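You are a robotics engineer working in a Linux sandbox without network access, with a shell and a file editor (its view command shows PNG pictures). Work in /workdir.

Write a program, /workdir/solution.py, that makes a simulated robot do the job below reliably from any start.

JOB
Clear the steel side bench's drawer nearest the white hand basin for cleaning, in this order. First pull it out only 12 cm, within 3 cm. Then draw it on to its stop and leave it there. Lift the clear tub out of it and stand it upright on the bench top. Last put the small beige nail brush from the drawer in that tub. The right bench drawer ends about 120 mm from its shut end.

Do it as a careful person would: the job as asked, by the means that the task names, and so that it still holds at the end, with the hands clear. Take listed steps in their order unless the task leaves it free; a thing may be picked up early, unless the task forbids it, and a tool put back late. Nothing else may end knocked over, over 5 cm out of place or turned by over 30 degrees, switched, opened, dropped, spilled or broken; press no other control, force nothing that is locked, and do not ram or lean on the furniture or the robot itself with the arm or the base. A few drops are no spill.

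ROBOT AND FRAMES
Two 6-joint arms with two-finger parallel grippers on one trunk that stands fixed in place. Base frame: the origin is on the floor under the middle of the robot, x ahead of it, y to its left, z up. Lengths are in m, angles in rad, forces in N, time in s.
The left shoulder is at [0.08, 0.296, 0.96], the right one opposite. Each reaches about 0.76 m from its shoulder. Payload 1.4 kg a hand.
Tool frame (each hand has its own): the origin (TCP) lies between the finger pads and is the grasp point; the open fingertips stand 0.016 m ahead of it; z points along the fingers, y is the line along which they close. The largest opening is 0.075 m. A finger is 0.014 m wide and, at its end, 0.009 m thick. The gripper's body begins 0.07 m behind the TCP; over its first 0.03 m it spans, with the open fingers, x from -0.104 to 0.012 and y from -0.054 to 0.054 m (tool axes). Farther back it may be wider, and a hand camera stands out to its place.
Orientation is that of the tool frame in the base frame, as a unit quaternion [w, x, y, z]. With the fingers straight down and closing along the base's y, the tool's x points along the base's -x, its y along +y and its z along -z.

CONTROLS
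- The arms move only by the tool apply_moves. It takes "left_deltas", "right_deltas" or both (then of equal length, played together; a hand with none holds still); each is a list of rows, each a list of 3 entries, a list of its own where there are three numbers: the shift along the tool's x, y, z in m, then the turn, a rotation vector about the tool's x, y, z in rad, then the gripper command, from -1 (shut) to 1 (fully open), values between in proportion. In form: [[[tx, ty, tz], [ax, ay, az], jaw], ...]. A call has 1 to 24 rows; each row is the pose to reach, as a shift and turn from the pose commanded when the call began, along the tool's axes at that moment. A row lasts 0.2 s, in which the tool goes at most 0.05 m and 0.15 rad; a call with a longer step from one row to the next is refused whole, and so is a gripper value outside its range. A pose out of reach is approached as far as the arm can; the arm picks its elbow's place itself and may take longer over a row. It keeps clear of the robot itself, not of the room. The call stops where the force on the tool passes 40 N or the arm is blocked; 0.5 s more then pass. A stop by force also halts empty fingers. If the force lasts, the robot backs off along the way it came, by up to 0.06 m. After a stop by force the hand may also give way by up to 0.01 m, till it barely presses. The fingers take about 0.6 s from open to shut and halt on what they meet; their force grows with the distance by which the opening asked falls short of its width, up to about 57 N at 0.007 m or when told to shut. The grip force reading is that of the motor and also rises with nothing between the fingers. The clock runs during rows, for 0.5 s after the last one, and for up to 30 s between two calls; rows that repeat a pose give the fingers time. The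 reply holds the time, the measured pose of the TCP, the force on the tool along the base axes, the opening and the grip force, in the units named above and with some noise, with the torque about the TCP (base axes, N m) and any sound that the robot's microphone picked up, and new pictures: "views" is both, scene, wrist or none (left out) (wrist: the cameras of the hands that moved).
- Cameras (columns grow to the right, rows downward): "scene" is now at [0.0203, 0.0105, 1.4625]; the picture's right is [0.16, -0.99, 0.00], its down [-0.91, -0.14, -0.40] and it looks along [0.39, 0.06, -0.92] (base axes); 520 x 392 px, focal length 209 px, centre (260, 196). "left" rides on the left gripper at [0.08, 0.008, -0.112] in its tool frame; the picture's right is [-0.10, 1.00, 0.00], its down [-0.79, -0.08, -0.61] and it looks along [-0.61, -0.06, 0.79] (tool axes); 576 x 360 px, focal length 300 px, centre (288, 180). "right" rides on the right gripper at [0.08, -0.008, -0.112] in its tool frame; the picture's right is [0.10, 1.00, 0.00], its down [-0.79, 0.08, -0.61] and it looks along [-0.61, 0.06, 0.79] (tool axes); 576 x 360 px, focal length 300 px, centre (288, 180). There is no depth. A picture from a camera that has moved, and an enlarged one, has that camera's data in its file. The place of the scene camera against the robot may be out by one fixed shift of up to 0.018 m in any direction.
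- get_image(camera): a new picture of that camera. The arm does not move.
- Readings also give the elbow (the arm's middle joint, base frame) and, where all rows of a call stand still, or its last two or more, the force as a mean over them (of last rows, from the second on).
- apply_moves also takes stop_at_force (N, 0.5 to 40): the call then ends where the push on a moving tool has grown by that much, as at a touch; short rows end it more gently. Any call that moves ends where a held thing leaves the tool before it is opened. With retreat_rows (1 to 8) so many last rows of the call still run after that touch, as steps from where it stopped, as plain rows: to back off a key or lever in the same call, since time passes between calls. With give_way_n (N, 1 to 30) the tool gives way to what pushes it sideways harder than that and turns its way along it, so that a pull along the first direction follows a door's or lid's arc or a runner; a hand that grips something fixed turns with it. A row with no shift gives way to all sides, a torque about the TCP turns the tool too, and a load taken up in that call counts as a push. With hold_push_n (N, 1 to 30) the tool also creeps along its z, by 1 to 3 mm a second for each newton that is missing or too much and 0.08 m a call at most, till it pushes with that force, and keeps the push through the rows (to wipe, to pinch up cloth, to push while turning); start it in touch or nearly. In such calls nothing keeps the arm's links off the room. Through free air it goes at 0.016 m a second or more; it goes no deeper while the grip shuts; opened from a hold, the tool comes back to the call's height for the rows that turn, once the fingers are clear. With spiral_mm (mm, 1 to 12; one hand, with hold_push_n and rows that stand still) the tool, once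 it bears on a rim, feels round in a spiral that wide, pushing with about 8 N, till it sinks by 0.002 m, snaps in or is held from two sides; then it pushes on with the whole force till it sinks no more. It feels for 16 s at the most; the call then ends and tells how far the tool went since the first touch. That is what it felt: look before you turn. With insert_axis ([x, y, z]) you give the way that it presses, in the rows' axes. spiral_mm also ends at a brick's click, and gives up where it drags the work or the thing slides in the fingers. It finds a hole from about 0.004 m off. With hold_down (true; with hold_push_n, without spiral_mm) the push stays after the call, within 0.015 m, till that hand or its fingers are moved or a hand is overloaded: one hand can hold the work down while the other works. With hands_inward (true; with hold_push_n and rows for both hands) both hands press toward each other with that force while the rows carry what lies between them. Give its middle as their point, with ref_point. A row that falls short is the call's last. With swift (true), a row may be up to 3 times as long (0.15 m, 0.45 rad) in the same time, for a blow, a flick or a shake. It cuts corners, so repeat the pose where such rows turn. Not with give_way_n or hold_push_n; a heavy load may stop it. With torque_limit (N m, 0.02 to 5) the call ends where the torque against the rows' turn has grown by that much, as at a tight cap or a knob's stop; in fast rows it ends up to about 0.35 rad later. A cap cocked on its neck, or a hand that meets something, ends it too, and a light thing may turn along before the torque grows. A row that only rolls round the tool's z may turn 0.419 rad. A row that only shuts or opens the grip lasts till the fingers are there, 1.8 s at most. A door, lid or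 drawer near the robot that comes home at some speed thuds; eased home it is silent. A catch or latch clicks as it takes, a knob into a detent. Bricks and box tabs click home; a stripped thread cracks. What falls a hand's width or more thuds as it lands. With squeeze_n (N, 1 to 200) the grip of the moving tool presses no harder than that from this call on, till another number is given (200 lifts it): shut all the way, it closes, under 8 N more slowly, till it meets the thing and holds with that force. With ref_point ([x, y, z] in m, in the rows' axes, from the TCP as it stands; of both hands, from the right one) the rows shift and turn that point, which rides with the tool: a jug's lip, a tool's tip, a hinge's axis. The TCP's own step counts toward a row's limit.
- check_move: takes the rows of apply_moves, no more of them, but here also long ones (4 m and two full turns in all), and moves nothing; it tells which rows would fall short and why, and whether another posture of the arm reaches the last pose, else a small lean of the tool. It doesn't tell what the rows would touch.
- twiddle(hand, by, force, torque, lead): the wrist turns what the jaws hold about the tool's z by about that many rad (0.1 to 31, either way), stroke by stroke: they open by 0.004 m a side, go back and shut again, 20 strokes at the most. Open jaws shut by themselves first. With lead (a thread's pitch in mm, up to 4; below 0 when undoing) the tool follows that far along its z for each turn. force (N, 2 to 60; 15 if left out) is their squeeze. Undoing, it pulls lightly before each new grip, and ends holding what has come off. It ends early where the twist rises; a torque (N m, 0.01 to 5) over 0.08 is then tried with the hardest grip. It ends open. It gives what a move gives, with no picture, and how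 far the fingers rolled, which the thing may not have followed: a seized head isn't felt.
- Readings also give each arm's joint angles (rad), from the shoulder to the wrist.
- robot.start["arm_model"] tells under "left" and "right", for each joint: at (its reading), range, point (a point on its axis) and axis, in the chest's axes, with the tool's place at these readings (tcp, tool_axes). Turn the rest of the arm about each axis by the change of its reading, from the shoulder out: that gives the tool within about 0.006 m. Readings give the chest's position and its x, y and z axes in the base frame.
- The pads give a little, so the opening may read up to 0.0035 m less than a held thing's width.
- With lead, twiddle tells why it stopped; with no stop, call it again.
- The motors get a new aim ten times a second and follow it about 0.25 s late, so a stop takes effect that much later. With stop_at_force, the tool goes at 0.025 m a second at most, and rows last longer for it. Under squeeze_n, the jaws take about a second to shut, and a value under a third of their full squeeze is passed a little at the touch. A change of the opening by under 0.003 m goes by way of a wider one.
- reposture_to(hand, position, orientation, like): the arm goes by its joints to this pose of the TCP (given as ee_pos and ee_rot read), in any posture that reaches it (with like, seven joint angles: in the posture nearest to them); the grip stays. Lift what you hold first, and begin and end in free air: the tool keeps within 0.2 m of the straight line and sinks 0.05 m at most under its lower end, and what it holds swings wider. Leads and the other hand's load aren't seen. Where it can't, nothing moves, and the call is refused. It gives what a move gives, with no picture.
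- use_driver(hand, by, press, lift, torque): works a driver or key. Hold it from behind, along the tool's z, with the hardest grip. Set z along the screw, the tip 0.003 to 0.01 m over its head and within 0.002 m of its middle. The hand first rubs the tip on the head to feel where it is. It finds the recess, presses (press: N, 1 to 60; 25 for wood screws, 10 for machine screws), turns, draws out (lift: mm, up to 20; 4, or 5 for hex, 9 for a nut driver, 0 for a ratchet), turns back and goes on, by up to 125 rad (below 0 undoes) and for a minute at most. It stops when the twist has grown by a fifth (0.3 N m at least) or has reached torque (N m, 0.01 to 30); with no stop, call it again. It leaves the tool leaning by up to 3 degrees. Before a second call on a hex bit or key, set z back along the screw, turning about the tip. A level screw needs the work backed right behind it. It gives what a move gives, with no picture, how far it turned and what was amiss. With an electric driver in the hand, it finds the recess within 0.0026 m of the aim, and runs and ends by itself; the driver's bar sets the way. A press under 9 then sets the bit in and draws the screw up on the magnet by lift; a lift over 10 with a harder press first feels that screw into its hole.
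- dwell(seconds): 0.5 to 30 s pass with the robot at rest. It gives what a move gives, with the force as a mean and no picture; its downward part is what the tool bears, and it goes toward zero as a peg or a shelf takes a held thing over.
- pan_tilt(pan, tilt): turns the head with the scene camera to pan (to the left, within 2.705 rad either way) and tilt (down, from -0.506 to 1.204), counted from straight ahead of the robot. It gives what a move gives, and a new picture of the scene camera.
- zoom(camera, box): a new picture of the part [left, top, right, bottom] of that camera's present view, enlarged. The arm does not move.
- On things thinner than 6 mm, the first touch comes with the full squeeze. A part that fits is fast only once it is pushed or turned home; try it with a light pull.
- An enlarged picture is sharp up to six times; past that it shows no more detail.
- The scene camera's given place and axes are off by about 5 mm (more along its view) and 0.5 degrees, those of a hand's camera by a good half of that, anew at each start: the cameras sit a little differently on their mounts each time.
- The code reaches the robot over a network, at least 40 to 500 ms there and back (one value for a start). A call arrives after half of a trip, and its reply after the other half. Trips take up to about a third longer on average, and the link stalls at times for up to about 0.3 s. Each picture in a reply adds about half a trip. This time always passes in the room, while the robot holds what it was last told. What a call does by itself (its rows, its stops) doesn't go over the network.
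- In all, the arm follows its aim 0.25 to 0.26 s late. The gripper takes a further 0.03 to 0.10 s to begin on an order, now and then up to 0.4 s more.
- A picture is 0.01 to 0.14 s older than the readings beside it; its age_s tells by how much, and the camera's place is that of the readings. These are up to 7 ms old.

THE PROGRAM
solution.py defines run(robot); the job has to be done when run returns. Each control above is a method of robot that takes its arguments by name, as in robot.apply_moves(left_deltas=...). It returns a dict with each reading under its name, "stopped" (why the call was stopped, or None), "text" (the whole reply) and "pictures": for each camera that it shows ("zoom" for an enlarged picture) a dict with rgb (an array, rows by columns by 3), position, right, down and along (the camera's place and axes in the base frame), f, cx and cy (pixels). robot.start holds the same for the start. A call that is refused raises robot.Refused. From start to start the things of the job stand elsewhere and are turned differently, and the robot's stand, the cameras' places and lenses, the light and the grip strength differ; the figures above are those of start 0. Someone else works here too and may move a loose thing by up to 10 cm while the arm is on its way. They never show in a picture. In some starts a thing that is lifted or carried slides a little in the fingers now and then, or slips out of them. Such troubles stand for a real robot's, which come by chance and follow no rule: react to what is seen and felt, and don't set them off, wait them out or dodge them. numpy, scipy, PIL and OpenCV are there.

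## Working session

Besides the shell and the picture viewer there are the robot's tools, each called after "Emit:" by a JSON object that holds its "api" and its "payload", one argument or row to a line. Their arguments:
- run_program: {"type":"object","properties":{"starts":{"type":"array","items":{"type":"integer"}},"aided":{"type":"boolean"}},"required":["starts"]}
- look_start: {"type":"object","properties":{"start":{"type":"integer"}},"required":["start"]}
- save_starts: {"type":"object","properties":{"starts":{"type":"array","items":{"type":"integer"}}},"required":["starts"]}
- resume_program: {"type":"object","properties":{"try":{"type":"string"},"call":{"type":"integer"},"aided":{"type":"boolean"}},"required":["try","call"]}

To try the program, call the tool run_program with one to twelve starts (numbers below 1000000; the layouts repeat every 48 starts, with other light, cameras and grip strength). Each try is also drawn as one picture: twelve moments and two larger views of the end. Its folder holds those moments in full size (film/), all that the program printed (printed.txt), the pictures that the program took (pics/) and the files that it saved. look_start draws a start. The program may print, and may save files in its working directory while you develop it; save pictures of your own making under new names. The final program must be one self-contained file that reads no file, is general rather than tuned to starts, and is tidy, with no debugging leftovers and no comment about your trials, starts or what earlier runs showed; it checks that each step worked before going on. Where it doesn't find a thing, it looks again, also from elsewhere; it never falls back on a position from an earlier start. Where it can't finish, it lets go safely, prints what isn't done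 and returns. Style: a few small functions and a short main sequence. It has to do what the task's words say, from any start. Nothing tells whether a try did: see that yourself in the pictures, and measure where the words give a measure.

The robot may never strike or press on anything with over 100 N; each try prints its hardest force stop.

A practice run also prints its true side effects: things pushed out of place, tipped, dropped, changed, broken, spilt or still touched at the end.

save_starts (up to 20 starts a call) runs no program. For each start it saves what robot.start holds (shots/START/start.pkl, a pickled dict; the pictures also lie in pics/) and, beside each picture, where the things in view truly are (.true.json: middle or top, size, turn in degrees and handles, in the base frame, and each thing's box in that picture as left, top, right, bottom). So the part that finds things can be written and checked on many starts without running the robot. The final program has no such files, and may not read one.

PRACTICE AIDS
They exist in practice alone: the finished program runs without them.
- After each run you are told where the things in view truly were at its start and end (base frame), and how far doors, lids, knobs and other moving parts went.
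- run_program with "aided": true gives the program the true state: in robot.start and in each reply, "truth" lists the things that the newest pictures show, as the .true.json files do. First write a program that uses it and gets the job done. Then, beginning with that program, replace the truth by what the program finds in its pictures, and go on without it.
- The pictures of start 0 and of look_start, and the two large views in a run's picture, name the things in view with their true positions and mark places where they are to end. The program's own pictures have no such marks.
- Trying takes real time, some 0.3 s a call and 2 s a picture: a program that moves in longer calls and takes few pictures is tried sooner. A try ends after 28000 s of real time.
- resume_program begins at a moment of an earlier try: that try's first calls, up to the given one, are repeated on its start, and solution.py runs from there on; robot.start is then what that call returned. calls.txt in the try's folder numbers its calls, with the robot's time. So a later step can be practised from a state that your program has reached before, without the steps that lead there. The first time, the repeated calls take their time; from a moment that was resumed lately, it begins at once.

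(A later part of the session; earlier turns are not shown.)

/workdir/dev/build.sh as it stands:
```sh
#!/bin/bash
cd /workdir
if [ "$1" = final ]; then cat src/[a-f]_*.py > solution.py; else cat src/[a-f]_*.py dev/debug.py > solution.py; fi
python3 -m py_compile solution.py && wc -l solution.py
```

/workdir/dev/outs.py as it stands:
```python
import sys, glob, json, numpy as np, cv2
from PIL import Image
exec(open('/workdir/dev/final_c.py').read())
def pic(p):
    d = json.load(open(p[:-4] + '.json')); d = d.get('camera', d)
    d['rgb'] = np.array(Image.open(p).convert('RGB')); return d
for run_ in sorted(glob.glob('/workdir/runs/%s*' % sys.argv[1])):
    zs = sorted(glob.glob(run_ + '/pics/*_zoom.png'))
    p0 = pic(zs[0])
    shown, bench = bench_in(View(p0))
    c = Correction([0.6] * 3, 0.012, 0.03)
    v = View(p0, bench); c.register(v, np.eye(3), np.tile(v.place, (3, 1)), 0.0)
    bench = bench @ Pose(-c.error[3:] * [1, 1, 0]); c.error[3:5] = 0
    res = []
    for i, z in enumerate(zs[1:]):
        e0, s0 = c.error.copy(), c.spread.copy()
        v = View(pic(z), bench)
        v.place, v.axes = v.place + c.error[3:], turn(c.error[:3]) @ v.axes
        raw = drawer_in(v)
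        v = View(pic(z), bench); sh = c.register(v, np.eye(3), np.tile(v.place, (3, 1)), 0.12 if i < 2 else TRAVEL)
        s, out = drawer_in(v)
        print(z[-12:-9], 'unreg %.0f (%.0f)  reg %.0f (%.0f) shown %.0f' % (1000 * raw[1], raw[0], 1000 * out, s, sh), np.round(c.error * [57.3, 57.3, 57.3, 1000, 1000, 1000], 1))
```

View /workdir/runs/044_start223/film.png

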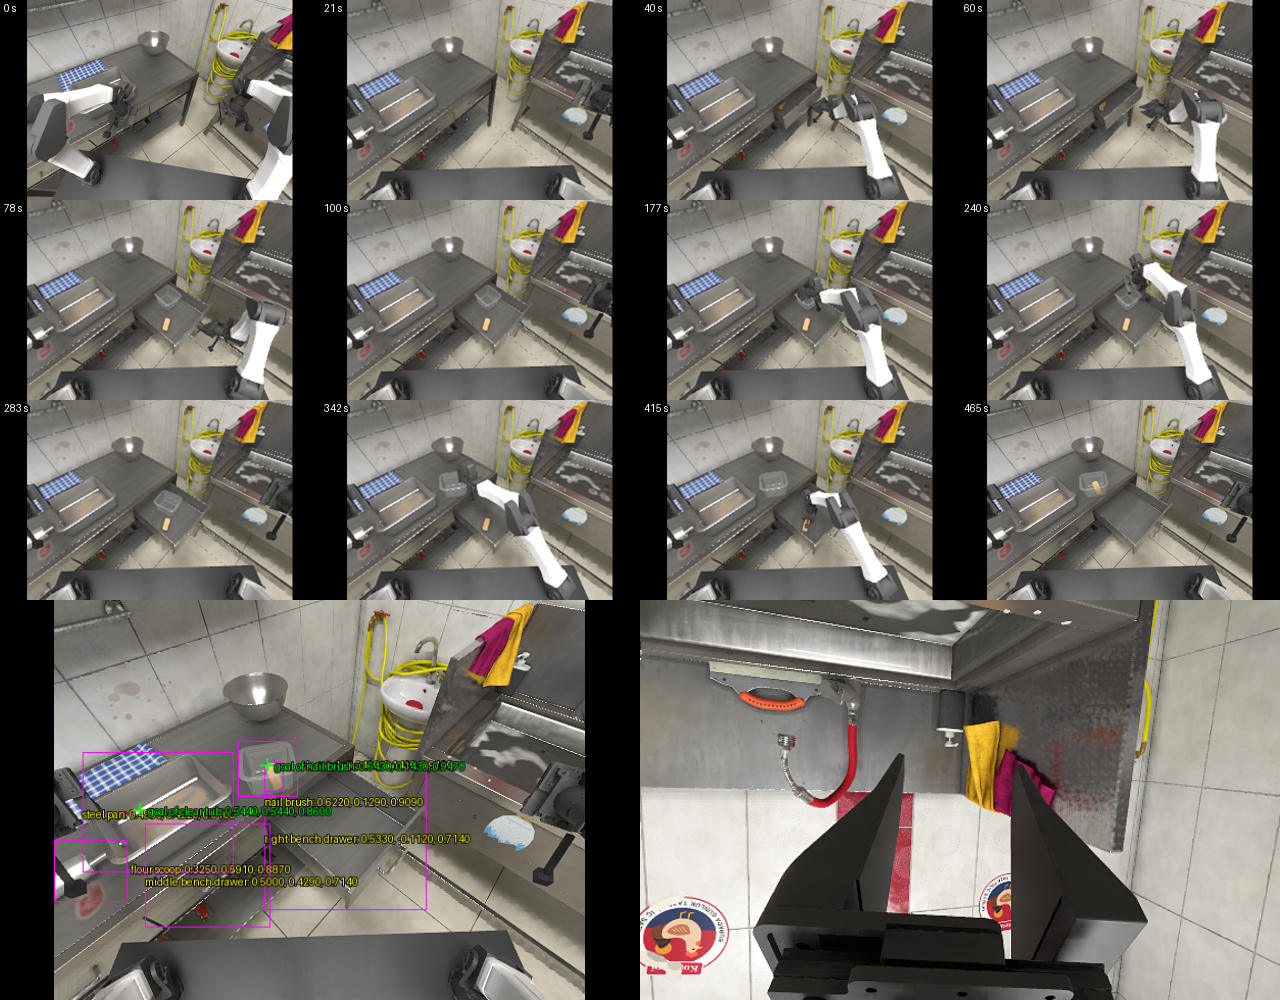

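```bash
cd /workdir; ls runs/044_start223/pics | grep png | tr '\n' ' '; python3 - <<'EOF'
from PIL import Image
import glob
d='/workdir/runs/044_start223/pics/'
fs=sorted(glob.glob(d+'*.png'))
names=[f.split('/')[-1] for f in fs]
r=[f for f in fs if 'right' in f][5:8]
z=[f for f in fs if 'zoom' in f]
print(r, z[9:12])
ims=[Image.open(f).convert('RGB') for f in r+z[9:12]]
W=max(i.width for i in ims);H=max(i.height for i in ims)
o=Image.new('RGB',(3*W,2*H))
for k,i in enumerate(ims): o.paste(i,((k%3)*W,(k//3)*H))
o.save('/workdir/view/a.png'); print(o.size)
EOF
```

```text
000_left.png 000_right.png 000_scene.png 001_scene.png 002_zoom.png 012_right.png 014_right.png 029_zoom.png 030_zoom.png 033_right.png 035_right.png 053_zoom.png 054_zoom.png 055_zoom.png 056_zoom.png 058_zoom.png 059_zoom.png 063_right.png 066_right.png 068_right.png 069_zoom.png 080_zoom.png 081_zoom.png 082_zoom.png 084_zoom.png 085_zoom.png 088_right.png 090_right.png 091_zoom.png 108_zoom.png 109_zoom.png 110_zoom.png 112_zoom.png 113_zoom.png 116_right.png 118_right.png 119_zoom.png 137_zoom.png 138_zoom.png 139_zoom.png 140_zoom.png 142_zoom.png 143_zoom.png 146_right.png 148_right.png 149_zoom.png 158_right.png 159_zoom.png 169_zoom.png 170_zoom.png 171_zoom.png 172_zoom.png 173_zoom.png ['/workdir/runs/044_start223/pics/063_right.png', '/workdir/runs/044_start223/pics/066_right.png', '/workdir/runs/044_start223/pics/068_right.png'] ['/workdir/runs/044_start223/pics/069_zoom.png', '/workdir/runs/044_start223/pics/080_zoom.png', '/workdir/runs/044_start223/pics/081_zoom.png']
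(1728, 784)
```

View /workdir/view/a.png

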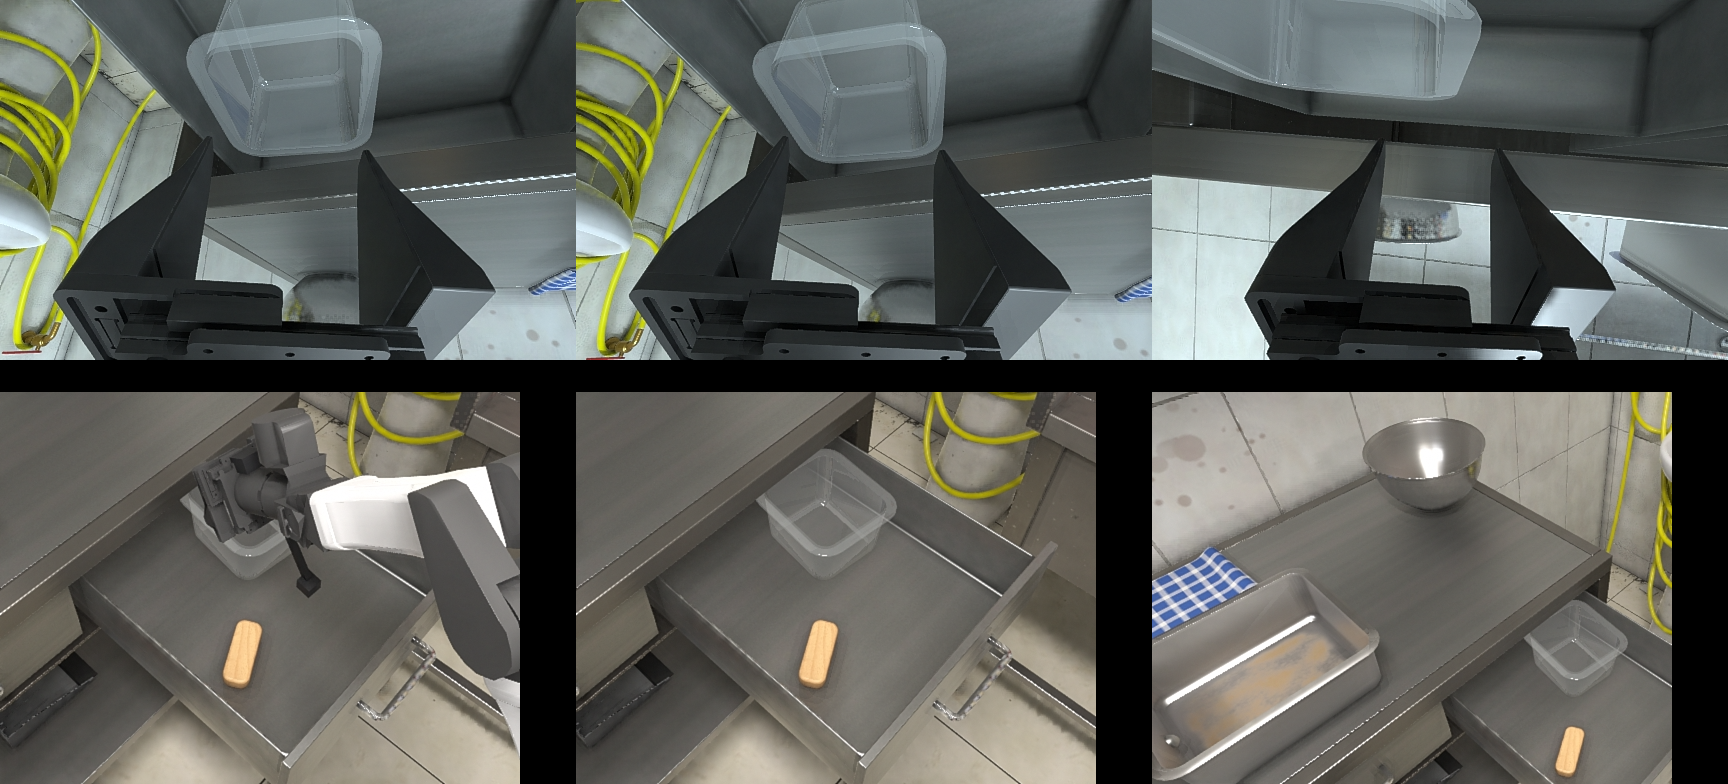

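```bash
cd /workdir; dev/build.sh
```

```text
1415 solution.py
```

Emit:
{"api": "run_program", "payload": {
  "starts": [223,191],
  "aided": true
}}

```text
start 223: the program ran to its end; ended at 362 s after 124 calls; force stops 0; side effects: none; picture: runs/045_start223/film.png
truly, at the start (base frame, m): right bench drawer middle [0.787, 0.142, 0.714], slid to 0.0 (shut 0.0, open 0.36); steel pan middle [0.496, 0.422, 0.91], turned -45.0 degrees; middle bench drawer middle [0.5, 0.429, 0.714], slid to 0.0 (shut 0.0, open 0.36)
truly, at the end (base frame, m): right bench drawer middle [0.533, -0.112, 0.714], slid to 0.3599 (shut 0.0, open 0.36); clear tub middle [0.649, 0.139, 0.91], turned -79.0 degrees; side bench top [0.544, 0.544, 0.86], turned -135.0 degrees; nail brush middle [0.641, 0.111, 0.909], turned -146.0 degrees; flour scoop middle [0.325, 0.591, 0.887], turned -43.0 degrees; steel pan middle [0.496, 0.422, 0.91], turned -45.0 degrees; middle bench drawer middle [0.5, 0.429, 0.714], slid to 0.0 (shut 0.0, open 0.36)
truly, parts that move: right bench drawer slides from 0 (shut) to 360 (open) mm: 0 at the start, 0 to 360 on the way, 359.9 at the end; middle bench drawer slides from 0 (shut) to 360 (open) mm: 0 at the start, 0 to 0 on the way, 0 at the end; double wall unit light button slides from 0 (shut) to 2 (open) mm: -0 at the start, -0 to -0 on the way, -0 at the end
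Done.
END out 0.3599 tub [-0.095  0.107  0.86 ] 0 brush [ 0.014 -0.025 -0.002]

start 191: the program ran to its end; ended at 389 s after 125 calls; force stops 0; side effects: none; picture: runs/045_start191/film.png
truly, at the start (base frame, m): right bench drawer middle [0.822, 0.178, 0.714], slid to 0.0 (shut 0.0, open 0.36); steel pan middle [0.532, 0.457, 0.91], turned -45.0 degrees; middle bench drawer middle [0.535, 0.465, 0.714], slid to 0.0 (shut 0.0, open 0.36)
truly, at the end (base frame, m): right bench drawer middle [0.568, -0.077, 0.714], slid to 0.36 (shut 0.0, open 0.36); clear tub middle [0.684, 0.171, 0.91], turned -43.0 degrees; side bench top [0.58, 0.58, 0.86], turned -135.0 degrees; nail brush middle [0.696, 0.182, 0.881], turned -180.0 degrees; steel pan middle [0.532, 0.457, 0.91], turned -45.0 degrees; flour scoop middle [0.36, 0.626, 0.887], turned -43.0 degrees; tray of chicken breast middle [0.198, 0.787, 0.884], turned -47.0 degrees; middle bench drawer middle [0.535, 0.465, 0.714], slid to 0.0 (shut 0.0, open 0.36)
truly, parts that move: right bench drawer slides from 0 (shut) to 360 (open) mm: 0 at the start, 0 to 360 on the way, 360 at the end; middle bench drawer slides from 0 (shut) to 360 (open) mm: 0 at the start, 0 to 0 on the way, 0 at the end
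Done.
END out 0.36 tub [-0.093  0.103  0.86 ] 0 brush [0.001 0.016 0.004]
```

```bash
cd /workdir; cp dev/final_d.py solution.py; for s in 223 191; do echo == $s; grep -E "stand_tub|search|FAILED|find clear tub" runs/045_start$s/detail.txt | grep -vE "rest|head 0.86|plan_survey|plan_pull" | cut -c1-200 | head -42; done
```

```text
== 223
   92   find clear tub head 0.682 0.56 [ 0.075 -0.033  0.682] 81 err [-2. -3.  1.] -1 tilt 0
   92   search plan_tub 10.8 [7.911, 1.1, 0.014, -0.108, 0.148, 0.158, 0.031]
   92   search plan_tub 3.3 [0.766, 1.1, 0.014, -0.114, 0.101, 0.437, 0.222]
   92   search plan_tub 1.9 [0.028, -0.071, -0.536, 0.659, 0.978, 0.014, -0.076, 0.118, -0.08, 0.107]
   92   search plan_tub 1.8 [0.027, -0.083, 0.71, -0.579, 0.876, 0.014, -0.109, 0.11, 0.385, 0.398]
   92   search plan_tub 2.1 [0.027, -0.07, 0.74, 0.601, 7.944, 1.04, 0.015, -0.013]
   92   search plan_tub 2.0 [0.022, -0.07, 0.774, 0.561, 0.191, 0.853, 0.023, -0.03]
  139 #47 stand_tub.carry_tub.approach.survey.travel r rows 19 f [ -6 -13  -4] w 0.0744 g 0  at [ 0.027 -0.146  0.91 ] lag [-1  0 -5] 1 
  139   find clear tub hand 0.682 0.68 [ 0.071 -0.037  0.682] 81 err [-6. -7.  1.] -1 tilt 0
  144 #49 stand_tub.carry_tub.approach.travel r rows 6 f [ 0  0 -1] w 0.0545 g 0  at [-0.011 -0.092  0.839] lag [-2  3  9] 1 
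  144   find clear tub hand 0.682 0.53 [ 0.067 -0.039  0.682] 81 err [-10.  -9.   1.] -1 tilt 0
  144   find clear tub head 0.682 0.19 [ 0.055 -0.061  0.682] 72 err [-22. -31.   1.] -10 tilt 0
  149 #52 stand_tub.carry_tub.approach.move r rows 2 f [ 3  8 -3] w 0.0545 g 0  at [-0.012 -0.088  0.849] lag [-2  3  9] 1 
  152 #53 stand_tub.carry_tub.approach.move r rows 13 f [-4 -9  4] w 0.0545 g 0  at [-0.006 -0.043  0.771] lag [-1  2 -4] 0 
  153 #54 stand_tub.carry_tub.approach.move r rows 2 f [-1  0  0] w 0.0545 g 0  at [-0.004 -0.042  0.76 ] lag [-1  1 -5] 1 
  155 #55 stand_tub.carry_tub.take r rows 5 f [-1 -2  2] w 0.0170 g 57  at [-0.002 -0.039  0.763] lag [-4 -2 -8] 1 | in hand [ 11 -79  38] foot 0.680 tilt 1
  157 #56 stand_tub.carry_tub.lift r rows 6 f [ 3  1 -5] w 0.0169 g 57  at [-0.008 -0.051  0.773] lag [ 2 10 27] 3 | in hand [ 12 -79  38] foot 0.677 tilt 5
  159 #57 stand_tub.carry_tub.move r rows 8 f [ 2  6 -5] w 0.0169 g 57  at [-0.01  -0.114  0.774] lag [10 14 31] 6 | in hand [ 11 -75  40] foot 0.678 tilt 4
  160 #58 stand_tub.carry_tub.move r rows 2 f [ 1  5 -5] w 0.0169 g 57  at [-0.004 -0.113  0.778] lag [12 17 37] 7 | in hand [ 12 -74  42] foot 0.687 tilt 3
  163 #59 stand_tub.carry_tub.move r rows 11 f [-6 -8  0] w 0.0169 g 57  at [-0.035 -0.109  0.799] lag [ 7 17 20] 6 | in hand [ 14 -82  37] foot 0.706 tilt 4
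  164 #60 stand_tub.carry_tub.move r rows 2 f [-3 -5 -2] w 0.0169 g 56  at [-0.038 -0.112  0.784] lag [ 7 18 20] 6 | in hand [ 16 -85  34] foot 0.696 tilt 2
  166 #61 stand_tub.carry_tub.settle r rows 7 f [ 0 -4  1] w 0.0169 g 57  at [-0.039 -0.112  0.766] lag [ 0  2 -2] 1 | in hand [ 15 -86  34] foot 0.680 tilt 2
  167 #62 stand_tub.carry_tub.release r rows 1 f [ 0 -1  1] w 0.0169 g 57  at [-0.038 -0.112  0.766] lag [-1  0  0] 0 | in hand [ 15 -85  35] foot 0.680 tilt 2
  169 #63 stand_tub.carry_tub.release r rows 5 f [ 0 -1  0] w 0.0548 g 0  at [-0.038 -0.112  0.766] lag [-1  0  0] 0 
  172 #64 stand_tub.carry_tub.move r rows 13 f [ 1  4 -2] w 0.0548 g 0  at [-0.022 -0.153  0.85 ] lag [ 0 -2  5] 0 
  181   find clear tub head 0.682 0.65 [ 0.031 -0.067  0.682] 114 err [-3. -2.  1.] 2 tilt 0
  181   search plan_tub 25.3 [7.999, 1.1, 0.014, -0.108, 0.127, 0.155, 0.053]
  181   search plan_tub 1.5 [7.173, 0.945, 0.015, -0.095, 0.106, -0.419, 0.311]
  210 #72 stand_tub.carry_tub.approach.survey.travel r rows 18 f [3 9 3] w 0.0747 g 0  at [-0.008 -0.16   0.923] lag [ 0  0 -4] 1 
  210   find clear tub hand 0.682 0.67 [ 0.031 -0.069  0.682] 114 err [-3. -4.  1.] 2 tilt 0
  217 #74 stand_tub.carry_tub.approach.travel r rows 11 f [ 2  6 -1] w 0.0547 g 0  at [ 0.03  -0.16   0.845] lag [-1  2  7] 1 
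  217   find clear tub hand 0.682 0.48 [ 0.031 -0.069  0.682] 114 err [-3. -4.  1.] 2 tilt 0
  217   find clear tub head 0.682 0.50 [ 0.031 -0.069  0.682] 114 err [-3. -4.  1.] 2 tilt 0
  222 #77 stand_tub.carry_tub.approach.move r rows 2 f [ 2  4 -2] w 0.0547 g 0  at [ 0.028 -0.159  0.852] lag [0 1 6] 1 
  225 #78 stand_tub.carry_tub.approach.move r rows 13 f [-1 -6  1] w 0.0547 g 0  at [ 0.071 -0.138  0.777] lag [ 2  1 -4] 0 
  226 #79 stand_tub.carry_tub.approach.move r rows 2 f [-3 -5  2] w 0.0547 g 0  at [ 0.074 -0.137  0.768] lag [ 2 -1 -5] 1 
  228 #80 stand_tub.carry_tub.take r rows 5 f [-1 -4  1] w 0.0172 g 57  at [ 0.075 -0.136  0.769] lag [ 0 -2 -6] 1 | in hand [38 87 14] foot 0.681 tilt 0
  230 #81 stand_tub.carry_tub.lift r rows 6 f [ 1  4 -5] w 0.0168 g 57  at [ 0.071 -0.148  0.783] lag [ 4 10 24] 3 | in hand [42 85 15] foot 0.677 tilt 6
  232 #82 stand_tub.carry_tub.move r rows 5 f [ 3  7 -8] w 0.0168 g 57  at [ 0.073 -0.184  0.781] lag [ 7 13 26] 5 | in hand [43 86 16] foot 0.679 tilt 4
  236 #83 stand_tub.carry_tub.move r rows 16 f [ 1  1 -6] w 0.0168 g 56  at [ 0.077 -0.179  0.982] lag [ 5  9 37] 7 | in hand [46 81 12] foot 0.880 tilt 4
  240 #84 stand_tub.carry_tub.move r rows 20 f [ -2 -12  -6] w 0.0168 g 57  at [-0.029  0.053  1.012] lag [-3  8 35] 7 | in hand [46 75 15] foot 0.895 tilt 17
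  243 #85 stand_tub.carry_tub.settle r rows 13 f [ 1 -1  0] w 0.0168 g 57  at [-0.035  0.054  0.971] lag [-2 -2 -6] 2 | in hand [45 75 16] foot 0.853 tilt 18
== 191
   97   find clear tub head 0.682 0.66 [ 0.081 -0.211  0.682] 0 err [-3. -1.  1.] 2 tilt 0
   97   search plan_tub 71.0 [4.435, 1.1, 0.014, -0.093, 0.134, 0.255, 0.13]
   97   search plan_tub 21.0 [5.469, 0.827, 0.019, -0.098, 0.082, -0.473, 0.45]
   97   search plan_tub 4.2 [0.046, -0.071, -0.487, 0.148, 1.1, 0.015, -0.093, 0.127, 0.19, 0.076]
   97   search plan_tub 3.7 [0.052, -0.087, 0.055, -0.269, 0.923, 0.014, -0.106, 0.084, 0.386, 0.45]
   97   search plan_tub 5.5 [0.052, -0.099, 0.987, 3.87, 0.301, 1.1, 0.014, -0.024]
   97   search plan_tub 5.1 [0.054, -0.189, -0.152, 3.967, 1.215, 0.41, 0.014, -0.016]
  142 #47 stand_tub.carry_tub.approach.survey.travel r rows 14 f [-3 -7 -1] w 0.0747 g 0  at [ 0.04  -0.284  0.928] lag [-3  2 -2] 1 
  142   find clear tub hand 0.682 0.60 [ 0.079 -0.211  0.682] 0 err [-5. -1.  1.] 2 tilt 0
  149 #49 stand_tub.carry_tub.approach.travel r rows 7 f [4 8 0] w 0.0544 g 0  at [-0.    -0.254  0.869] lag [-2  2  4] 1 
  149   find clear tub hand 0.682 0.50 [ 0.081 -0.217  0.682] 0 err [-3. -7.  1.] 2 tilt 0
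  149   find clear tub head 0.682 0.49 [ 0.083 -0.211  0.682] 177 err [-1. -1.  1.] -1 tilt 0
  154 #52 stand_tub.carry_tub.approach.move r rows 2 f [3 5 0] w 0.0544 g 0  at [-0.001 -0.253  0.872] lag [-3  2  5] 1 
  157 #53 stand_tub.carry_tub.approach.move r rows 14 f [-1 -4  1] w 0.0544 g 0  at [-0.003 -0.229  0.778] lag [-2  2 -5] 0 
  158 #54 stand_tub.carry_tub.approach.move r rows 2 f [-2 -6  2] w 0.0544 g 0  at [-0.001 -0.226  0.767] lag [-3  0 -4] 0 
  160 #55 stand_tub.carry_tub.take r rows 5 f [-1 -4  2] w 0.0167 g 53  at [ 0.004 -0.224  0.77 ] lag [-8 -2 -7] 2 | in hand [ -1 -84  45] foot 0.680 tilt 1
  162 #56 stand_tub.carry_tub.lift r rows 6 f [ 0  1 -5] w 0.0166 g 53  at [-0.006 -0.238  0.785] lag [ 3 12 22] 4 | in hand [  1 -81  45] foot 0.676 tilt 7
  164 #57 stand_tub.carry_tub.move r rows 3 f [ 4  6 -5] w 0.0166 g 53  at [ 0.    -0.223  0.786] lag [ 7 14 19] 5 | in hand [  1 -81  47] foot 0.688 tilt 4
  165 #58 stand_tub.carry_tub.move r rows 1 f [ 2  4 -4] w 0.0166 g 53  at [ 0.002 -0.223  0.786] lag [ 9 15 23] 5 | in hand [  1 -80  46] foot 0.690 tilt 3
  168 #59 stand_tub.carry_tub.move r rows 13 f [ -2 -10  -3] w 0.0166 g 53  at [-0.01  -0.145  0.802] lag [ 6  7 11] 3 | in hand [  1 -77  46] foot 0.714 tilt 1
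  169 #60 stand_tub.carry_tub.move r rows 2 f [ 2  8 -6] w 0.0166 g 53  at [-0.017 -0.159  0.775] lag [10 11 26] 4 | in hand [  2 -73  47] foot 0.680 tilt 3
  170 #61 stand_tub.carry_tub.move r rows 2 f [ 4 12 -6] w 0.0166 g 53  at [-0.014 -0.155  0.788] lag [11 11 28] 4 | in hand [  2 -74  47] foot 0.693 tilt 2
  173 #62 stand_tub.carry_tub.settle r rows 8 f [-3 -9  1] w 0.0166 g 53  at [-0.016 -0.155  0.774] lag [ 3  1 -4] 0 | in hand [  0 -75  45] foot 0.680 tilt 3
  174 #63 stand_tub.carry_tub.release r rows 1 f [-2 -6  0] w 0.0166 g 53  at [-0.016 -0.155  0.774] lag [0 0 0] 0 | in hand [  0 -75  45] foot 0.680 tilt 3
  176 #64 stand_tub.carry_tub.release r rows 5 f [1 3 0] w 0.0548 g 0  at [-0.016 -0.155  0.775] lag [0 0 0] 0 
  179 #65 stand_tub.carry_tub.move r rows 14 f [ 1 -1 -2] w 0.0548 g 0  at [-0.032 -0.177  0.867] lag [ 0  3 12] 1 
  187   find clear tub head 0.682 0.66 [ 0.051 -0.185  0.682] 141 err [-3.  0.  1.] -1 tilt 0
  187   search plan_tub 2.5 [3.508, 1.1, 0.014, -0.091, 0.112, 0.989, 0.103]
  187   search plan_tub 2.7 [3.581, 0.97, 0.014, -0.095, 0.097, 0.355, 0.45]
  187   search plan_tub 3.7 [0.053, -0.179, -0.378, 0.237, 1.1, 0.014, -0.096, 0.159, 0.274, 0.197]
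  187   search plan_tub 3.6 [0.027, -0.08, 0.745, -0.492, 0.959, 0.015, -0.107, 0.092, 0.29, 0.447]
  187   search plan_tub 3.6 [0.036, -0.087, 0.597, 1.862, 6.557, 0.99, 0.018, -0.016]
  187   search plan_tub 3.5 [0.038, -0.073, 0.525, 1.368, 3.688, 0.722, 0.028, -0.006]
  233 #73 stand_tub.carry_tub.approach.survey.travel l rows 24 f [-13   0  -2] w 0.0749 g 0  at [-0.08  -0.197  0.905] lag [-1  0 -4] 1 
  233   find clear tub hand 0.682 0.59 [ 0.053 -0.185  0.682] 141 err [-1.  0.  1.] -1 tilt 0
  242 #75 stand_tub.carry_tub.approach.travel l rows 21 f [-9  1  2] w 0.0550 g 0  at [-0.032 -0.167  0.849] lag [-2  3 -5] 1 
  242   find clear tub hand 0.682 0.37 [ 0.053 -0.183  0.682] 141 err [-1.  2.  1.] -1 tilt 0
  242   find clear tub head 0.682 0.32 [ 0.053 -0.183  0.682] 141 err [-1.  2.  1.] -1 tilt 0
  246 #78 stand_tub.carry_tub.approach.move l rows 1 f [ 1 -1  0] w 0.0550 g 0  at [-0.035 -0.165  0.845] lag [-1  4 -5] 0 
  249 #79 stand_tub.carry_tub.approach.move l rows 12 f [-7 -2  3] w 0.0550 g 0  at [-0.003 -0.12   0.769] lag [ 1  1 -6] 0 
  252 #80 stand_tub.carry_tub.take l rows 5 f [-6 -1  2] w 0.0172 g 53  at [-0.001 -0.121  0.769] lag [-1  2 -6] 1 | in hand [ 41 -82   3] foot 0.680 tilt 1
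  254 #81 stand_tub.carry_tub.lift l rows 6 f [12  0 -7] w 0.0169 g 53  at [-0.011 -0.122  0.781] lag [ 9  3 27] 3 | in hand [ 44 -81   4] foot 0.678 tilt 5
```

```bash
cd /workdir; md5sum solution.py dev/final_d.py
```

```text
4926e3ddc6ed1203712b9b8be2084747  solution.py
4926e3ddc6ed1203712b9b8be2084747  dev/final_d.py
```

View /workdir/view/ends.png

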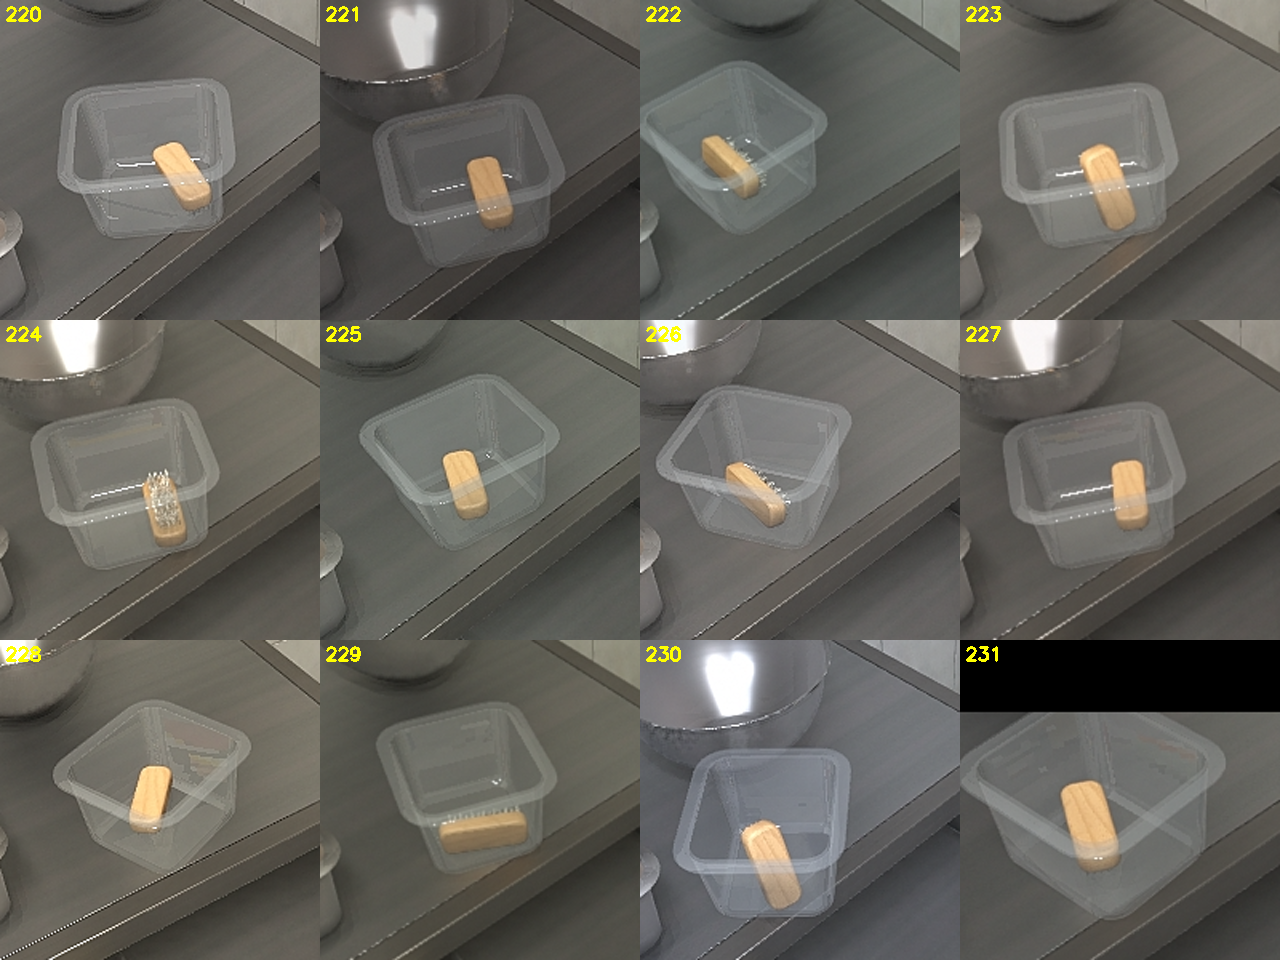

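```bash
cd /workdir; python3 dev/outs.py 044_start231 | awk '{gsub(/[()]/,""); if ($4>25) printf "%s:%s ", $1, $3}'; echo; tail -22 runs/044_start231/calls.txt | tr '\n' ';'
```

```text
029:122 030:122 054:362 055:362 057:362 067:362 089:362 091:362 100:362 119:362 121:362 123:362 130:362 153:352 155:352 157:352 176:362 
124 352.4 s zoom;125 353.8 s zoom;126 355.2 s zoom;127 357.1 s zoom;128 361.5 s zoom;129 368.4 s apply_moves;130 368.5 s get_image;131 370.7 s apply_moves;132 370.8 s get_image;133 372.0 s apply_moves;134 373.8 s apply_moves;135 375.6 s apply_moves;136 376.6 s apply_moves;137 377.4 s apply_moves;138 378.1 s apply_moves;139 378.9 s apply_moves;140 379.9 s apply_moves;141 381.7 s apply_moves;142 383.3 s apply_moves;143 389.9 s apply_moves;144 390.6 s reposture_to;145 390.7 s zoom;
```

Emit:
{"api": "run_program", "payload": {
  "starts": [232,233,234,235,236,237,238,239,240,241,242,243]
}}

```text
start 232: the program ran to its end; ended at 533 s after 165 calls; force stops 0; side effects: none; picture: runs/046_start232/film.png
truly, at the start (base frame, m): right bench drawer middle [0.858, 0.142, 0.714], slid to 0.0 (shut 0.0, open 0.36); steel pan middle [0.567, 0.422, 0.91], turned -45.0 degrees; middle bench drawer middle [0.571, 0.429, 0.714], slid to 0.0 (shut 0.0, open 0.36)
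truly, at the end (base frame, m): right bench drawer middle [0.604, -0.112, 0.714], slid to 0.3596 (shut 0.0, open 0.36); clear tub middle [0.681, 0.131, 0.91], turned -163.0 degrees; side bench top [0.615, 0.544, 0.86], turned -135.0 degrees; nail brush middle [0.674, 0.148, 0.882], turned -129.0 degrees; flour scoop middle [0.395, 0.591, 0.887], turned -43.0 degrees; steel pan middle [0.567, 0.422, 0.91], turned -45.0 degrees; tray of chicken breast middle [0.233, 0.752, 0.884], turned -47.0 degrees; middle bench drawer middle [0.571, 0.429, 0.714], slid to 0.0 (shut 0.0, open 0.36)
truly, parts that move: right bench drawer slides from 0 (shut) to 360 (open) mm: 0 at the start, 0 to 360 on the way, 359.6 at the end; middle bench drawer slides from 0 (shut) to 360 (open) mm: 0 at the start, 0 to 0 on the way, 0 at the end
Done.

start 233: the program ran to its end; ended at 380 s after 120 calls; force stops 0; side effects: none; picture: runs/046_start233/film.png
truly, at the start (base frame, m): right bench drawer middle [0.752, 0.178, 0.714], slid to 0.0 (shut 0.0, open 0.36); steel pan middle [0.461, 0.457, 0.91], turned -45.0 degrees; middle bench drawer middle [0.465, 0.465, 0.714], slid to 0.0 (shut 0.0, open 0.36)
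truly, at the end (base frame, m): right bench drawer middle [0.497, -0.077, 0.714], slid to 0.36 (shut 0.0, open 0.36); clear tub middle [0.617, 0.182, 0.91], turned 91.0 degrees; side bench top [0.509, 0.58, 0.86], turned -135.0 degrees; nail brush middle [0.626, 0.198, 0.881], turned 41.0 degrees; steel pan middle [0.461, 0.457, 0.91], turned -45.0 degrees; flour scoop middle [0.289, 0.626, 0.887], turned -43.0 degrees; middle bench drawer middle [0.465, 0.465, 0.714], slid to 0.0 (shut 0.0, open 0.36)
truly, parts that move: right bench drawer slides from 0 (shut) to 360 (open) mm: 0 at the start, 0 to 360 on the way, 360 at the end; middle bench drawer slides from 0 (shut) to 360 (open) mm: 0 at the start, 0 to 0 on the way, 0 at the end; double wall unit light button slides from 0 (shut) to 2 (open) mm: -0 at the start, -0 to -0 on the way, -0 at the end
Done.

start 234: the program ran to its end; ended at 331 s after 102 calls; force stops 0; side effects: none; picture: runs/046_start234/film.png
truly, at the start (base frame, m): right bench drawer middle [0.787, 0.284, 0.714], slid to 0.0 (shut 0.0, open 0.36); steel pan middle [0.496, 0.563, 0.91], turned -45.0 degrees; middle bench drawer middle [0.5, 0.571, 0.714], slid to 0.0 (shut 0.0, open 0.36); flour scoop middle [0.325, 0.732, 0.887], turned -43.0 degrees
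truly, at the end (base frame, m): right bench drawer middle [0.533, 0.029, 0.714], slid to 0.36 (shut 0.0, open 0.36); clear tub middle [0.654, 0.287, 0.91], turned 65.0 degrees; nail brush middle [0.67, 0.29, 0.881], turned -1.0 degrees; steel pan middle [0.496, 0.563, 0.91], turned -45.0 degrees; flour scoop middle [0.325, 0.732, 0.887], turned -43.0 degrees; middle bench drawer middle [0.5, 0.571, 0.714], slid to 0.0 (shut 0.0, open 0.36)
truly, parts that move: right bench drawer slides from 0 (shut) to 360 (open) mm: 0 at the start, 0 to 360 on the way, 360 at the end; middle bench drawer slides from 0 (shut) to 360 (open) mm: 0 at the start, 0 to 0 on the way, 0 at the end
Done.

start 235: the program ran to its end; ended at 488 s after 149 calls; force stops 0; side effects: none; picture: runs/046_start235/film.png
truly, at the start (base frame, m): right bench drawer middle [0.822, 0.178, 0.714], slid to 0.0 (shut 0.0, open 0.36); steel pan middle [0.532, 0.457, 0.91], turned -45.0 degrees; middle bench drawer middle [0.535, 0.465, 0.714], slid to 0.0 (shut 0.0, open 0.36)
truly, at the end (base frame, m): right bench drawer middle [0.568, -0.077, 0.714], slid to 0.36 (shut 0.0, open 0.36); clear tub middle [0.752, 0.155, 0.91], turned 74.0 degrees; side bench top [0.58, 0.58, 0.86], turned -135.0 degrees; nail brush middle [0.771, 0.133, 0.882], turned 53.0 degrees; steel pan middle [0.532, 0.457, 0.91], turned -45.0 degrees; flour scoop middle [0.36, 0.626, 0.887], turned -43.0 degrees; middle bench drawer middle [0.535, 0.465, 0.714], slid to 0.0 (shut 0.0, open 0.36)
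truly, parts that move: right bench drawer slides from 0 (shut) to 360 (open) mm: 0 at the start, 0 to 360 on the way, 360 at the end; middle bench drawer slides from 0 (shut) to 360 (open) mm: 0 at the start, 0 to 0 on the way, 0 at the end
Done.

start 236: the program ran to its end; ended at 409 s after 130 calls; force stops 0; side effects: none; picture: runs/046_start236/film.png
truly, at the start (base frame, m): right bench drawer middle [0.929, 0.001, 0.714], slid to 0.0 (shut 0.0, open 0.36); side bench top [0.686, 0.403, 0.86], turned -135.0 degrees; flour scoop middle [0.466, 0.45, 0.887], turned -43.0 degrees; tray of chicken breast middle [0.304, 0.61, 0.884], turned -47.0 degrees; left bench drawer middle [0.354, 0.575, 0.714], slid to 0.0 (shut 0.0, open 0.36); steel pan middle [0.638, 0.28, 0.91], turned -45.0 degrees; middle bench drawer middle [0.641, 0.288, 0.714], slid to 0.0 (shut 0.0, open 0.36)
truly, at the end (base frame, m): right bench drawer middle [0.674, -0.254, 0.714], slid to 0.3599 (shut 0.0, open 0.36); clear tub middle [0.785, -0.038, 0.91], turned -95.0 degrees; side bench top [0.686, 0.403, 0.86], turned -135.0 degrees; nail brush middle [0.784, -0.064, 0.881], turned 166.0 degrees; flour scoop middle [0.466, 0.45, 0.887], turned -43.0 degrees; left bench drawer middle [0.354, 0.575, 0.714], slid to 0.0 (shut 0.0, open 0.36); steel pan middle [0.638, 0.28, 0.91], turned -45.0 degrees
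truly, parts that move: right bench drawer slides from 0 (shut) to 360 (open) mm: 0 at the start, 0 to 360 on the way, 359.9 at the end; left bench drawer slides from 0 (shut) to 360 (open) mm: 0 at the start, 0 to 0 on the way, 0 at the end; middle bench drawer slides from 0 (shut) to 360 (open) mm: 0 at the start, 0 to 0 on the way, 0 at the end
Done.

start 237: the program ran to its end; ended at 310 s after 103 calls; force stops 0; side effects: none; picture: runs/046_start237/film.png
truly, at the start (base frame, m): right bench drawer middle [0.787, 0.142, 0.714], slid to 0.0 (shut 0.0, open 0.36); steel pan middle [0.496, 0.422, 0.91], turned -45.0 degrees; middle bench drawer middle [0.5, 0.429, 0.714], slid to 0.0 (shut 0.0, open 0.36)
truly, at the end (base frame, m): right bench drawer middle [0.533, -0.112, 0.714], slid to 0.36 (shut 0.0, open 0.36); clear tub middle [0.668, 0.133, 0.91], turned -92.0 degrees; side bench top [0.544, 0.544, 0.86], turned -135.0 degrees; nail brush middle [0.674, 0.092, 0.91], turned 154.0 degrees; steel pan middle [0.496, 0.422, 0.91], turned -45.0 degrees; flour scoop middle [0.325, 0.591, 0.887], turned -43.0 degrees; tray of chicken breast middle [0.162, 0.752, 0.884], turned -47.0 degrees; middle bench drawer middle [0.5, 0.429, 0.714], slid to 0.0 (shut 0.0, open 0.36)
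truly, parts that move: right bench drawer slides from 0 (shut) to 360 (open) mm: 0 at the start, 0 to 360 on the way, 360 at the end; middle bench drawer slides from 0 (shut) to 360 (open) mm: 0 at the start, 0 to 0 on the way, 0 at the end; double wall unit light button slides from 0 (shut) to 2 (open) mm: -0 at the start, -0 to -0 on the way, -0 at the end
Done.

start 238: the program ran to its end; ended at 284 s after 103 calls; force stops 0; side effects: none; picture: runs/046_start238/film.png
truly, at the start (base frame, m): right bench drawer middle [0.787, 0.142, 0.714], slid to 0.0 (shut 0.0, open 0.36); steel pan middle [0.496, 0.422, 0.91], turned -45.0 degrees; middle bench drawer middle [0.5, 0.429, 0.714], slid to 0.0 (shut 0.0, open 0.36)
truly, at the end (base frame, m): right bench drawer middle [0.533, -0.112, 0.714], slid to 0.36 (shut 0.0, open 0.36); clear tub middle [0.647, 0.143, 0.91], turned 57.0 degrees; side bench top [0.544, 0.544, 0.86], turned -135.0 degrees; nail brush middle [0.622, 0.127, 0.881], turned -22.0 degrees; steel pan middle [0.496, 0.422, 0.91], turned -45.0 degrees; flour scoop middle [0.325, 0.591, 0.887], turned -43.0 degrees; middle bench drawer middle [0.5, 0.429, 0.714], slid to 0.0 (shut 0.0, open 0.36)
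truly, parts that move: right bench drawer slides from 0 (shut) to 360 (open) mm: 0 at the start, 0 to 360 on the way, 360 at the end; middle bench drawer slides from 0 (shut) to 360 (open) mm: 0 at the start, 0 to 0 on the way, 0 at the end
Done.

start 239: the program ran to its end; ended at 494 s after 165 calls; force stops 0; side effects: none; picture: runs/046_start239/film.png
truly, at the start (base frame, m): right bench drawer middle [0.822, 0.178, 0.714], slid to 0.0 (shut 0.0, open 0.36); steel pan middle [0.532, 0.457, 0.91], turned -45.0 degrees; middle bench drawer middle [0.535, 0.465, 0.714], slid to 0.0 (shut 0.0, open 0.36)
truly, at the end (base frame, m): right bench drawer middle [0.568, -0.077, 0.714], slid to 0.36 (shut 0.0, open 0.36); clear tub middle [0.702, 0.181, 0.91], turned 19.0 degrees; side bench top [0.58, 0.58, 0.86], turned -135.0 degrees; nail brush middle [0.722, 0.174, 0.881], turned -127.0 degrees; steel pan middle [0.532, 0.457, 0.91], turned -45.0 degrees; flour scoop middle [0.36, 0.626, 0.887], turned -43.0 degrees; middle bench drawer middle [0.535, 0.465, 0.714], slid to 0.0 (shut 0.0, open 0.36)
truly, parts that move: right bench drawer slides from 0 (shut) to 360 (open) mm: 0 at the start, 0 to 360 on the way, 360 at the end; middle bench drawer slides from 0 (shut) to 360 (open) mm: 0 at the start, 0 to 0 on the way, 0 at the end
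Trouble while trying to put the brush in the tub: the tub was moved
Done.

start 240: the program ran to its end; ended at 292 s after 101 calls; force stops 0; side effects: none; picture: runs/046_start240/film.png
truly, at the start (base frame, m): right bench drawer middle [0.787, 0.142, 0.714], slid to 0.0 (shut 0.0, open 0.36); steel pan middle [0.496, 0.422, 0.91], turned -45.0 degrees; middle bench drawer middle [0.5, 0.429, 0.714], slid to 0.0 (shut 0.0, open 0.36)
truly, at the end (base frame, m): right bench drawer middle [0.533, -0.112, 0.714], slid to 0.3599 (shut 0.0, open 0.36); clear tub middle [0.643, 0.141, 0.91], turned 19.0 degrees; side bench top [0.544, 0.544, 0.86], turned -135.0 degrees; nail brush middle [0.667, 0.122, 0.908], turned 148.0 degrees; flour scoop middle [0.325, 0.591, 0.887], turned -43.0 degrees; steel pan middle [0.496, 0.422, 0.91], turned -45.0 degrees; tray of chicken breast middle [0.162, 0.752, 0.884], turned -47.0 degrees; middle bench drawer middle [0.5, 0.429, 0.714], slid to 0.0 (shut 0.0, open 0.36)
truly, parts that move: right bench drawer slides from 0 (shut) to 360 (open) mm: 0 at the start, 0 to 360 on the way, 359.9 at the end; middle bench drawer slides from 0 (shut) to 360 (open) mm: 0 at the start, 0 to 0 on the way, 0 at the end; double wall unit light button slides from 0 (shut) to 2 (open) mm: -0 at the start, -0 to -0 on the way, -0 at the end
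Done.

start 241: the program ran to its end; ended at 305 s after 98 calls; force stops 0; side effects: none; picture: runs/046_start241/film.png
truly, at the start (base frame, m): right bench drawer middle [0.822, 0.178, 0.714], slid to 0.0 (shut 0.0, open 0.36); steel pan middle [0.532, 0.457, 0.91], turned -45.0 degrees; middle bench drawer middle [0.535, 0.465, 0.714], slid to 0.0 (shut 0.0, open 0.36)
truly, at the end (base frame, m): right bench drawer middle [0.568, -0.077, 0.714], slid to 0.36 (shut 0.0, open 0.36); clear tub middle [0.646, 0.184, 0.91], turned -74.0 degrees; side bench top [0.58, 0.58, 0.86], turned -135.0 degrees; nail brush middle [0.655, 0.15, 0.881], turned 15.0 degrees; steel pan middle [0.532, 0.457, 0.91], turned -45.0 degrees; flour scoop middle [0.36, 0.626, 0.887], turned -43.0 degrees; tray of chicken breast middle [0.198, 0.787, 0.884], turned -47.0 degrees; middle bench drawer middle [0.535, 0.465, 0.714], slid to 0.0 (shut 0.0, open 0.36)
truly, parts that move: right bench drawer slides from 0 (shut) to 360 (open) mm: 0 at the start, 0 to 360 on the way, 360 at the end; middle bench drawer slides from 0 (shut) to 360 (open) mm: 0 at the start, 0 to 0 on the way, 0 at the end
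Done.

start 242: the program ran to its end; ended at 304 s after 104 calls; force stops 0; side effects: none; picture: runs/046_start242/film.png
truly, at the start (base frame, m): right bench drawer middle [0.787, 0.213, 0.714], slid to 0.0 (shut 0.0, open 0.36); steel pan middle [0.496, 0.492, 0.91], turned -45.0 degrees; middle bench drawer middle [0.5, 0.5, 0.714], slid to 0.0 (shut 0.0, open 0.36)
truly, at the end (base frame, m): right bench drawer middle [0.533, -0.042, 0.714], slid to 0.36 (shut 0.0, open 0.36); clear tub middle [0.633, 0.214, 0.91], turned 112.0 degrees; side bench top [0.544, 0.615, 0.86], turned -135.0 degrees; nail brush middle [0.646, 0.213, 0.882], turned -109.0 degrees; steel pan middle [0.496, 0.492, 0.91], turned -45.0 degrees; flour scoop middle [0.325, 0.662, 0.887], turned -43.0 degrees; middle bench drawer middle [0.5, 0.5, 0.714], slid to 0.0 (shut 0.0, open 0.36)
truly, parts that move: right bench drawer slides from 0 (shut) to 360 (open) mm: 0 at the start, 0 to 360 on the way, 360 at the end; middle bench drawer slides from 0 (shut) to 360 (open) mm: 0 at the start, 0 to 0 on the way, 0 at the end
Done.

start 243: the program ran to its end; ended at 476 s after 142 calls; force stops 0; side effects: none; picture: runs/046_start243/film.png
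truly, at the start (base frame, m): right bench drawer middle [0.787, 0.213, 0.714], slid to 0.0 (shut 0.0, open 0.36); steel pan middle [0.496, 0.492, 0.91], turned -45.0 degrees; middle bench drawer middle [0.5, 0.5, 0.714], slid to 0.0 (shut 0.0, open 0.36)
truly, at the end (base frame, m): right bench drawer middle [0.533, -0.042, 0.714], slid to 0.36 (shut 0.0, open 0.36); clear tub middle [0.645, 0.222, 0.91], turned 166.0 degrees; side bench top [0.544, 0.615, 0.86], turned -135.0 degrees; nail brush middle [0.655, 0.212, 0.881], turned -178.0 degrees; steel pan middle [0.496, 0.492, 0.91], turned -45.0 degrees; flour scoop middle [0.325, 0.662, 0.887], turned -43.0 degrees; middle bench drawer middle [0.5, 0.5, 0.714], slid to 0.0 (shut 0.0, open 0.36)
truly, parts that move: right bench drawer slides from 0 (shut) to 360 (open) mm: 0 at the start, 0 to 360 on the way, 360 at the end; middle bench drawer slides from 0 (shut) to 360 (open) mm: 0 at the start, 0 to 0 on the way, 0 at the end
Trouble while trying to stand the tub on the bench top: the tub was moved
Done.
```

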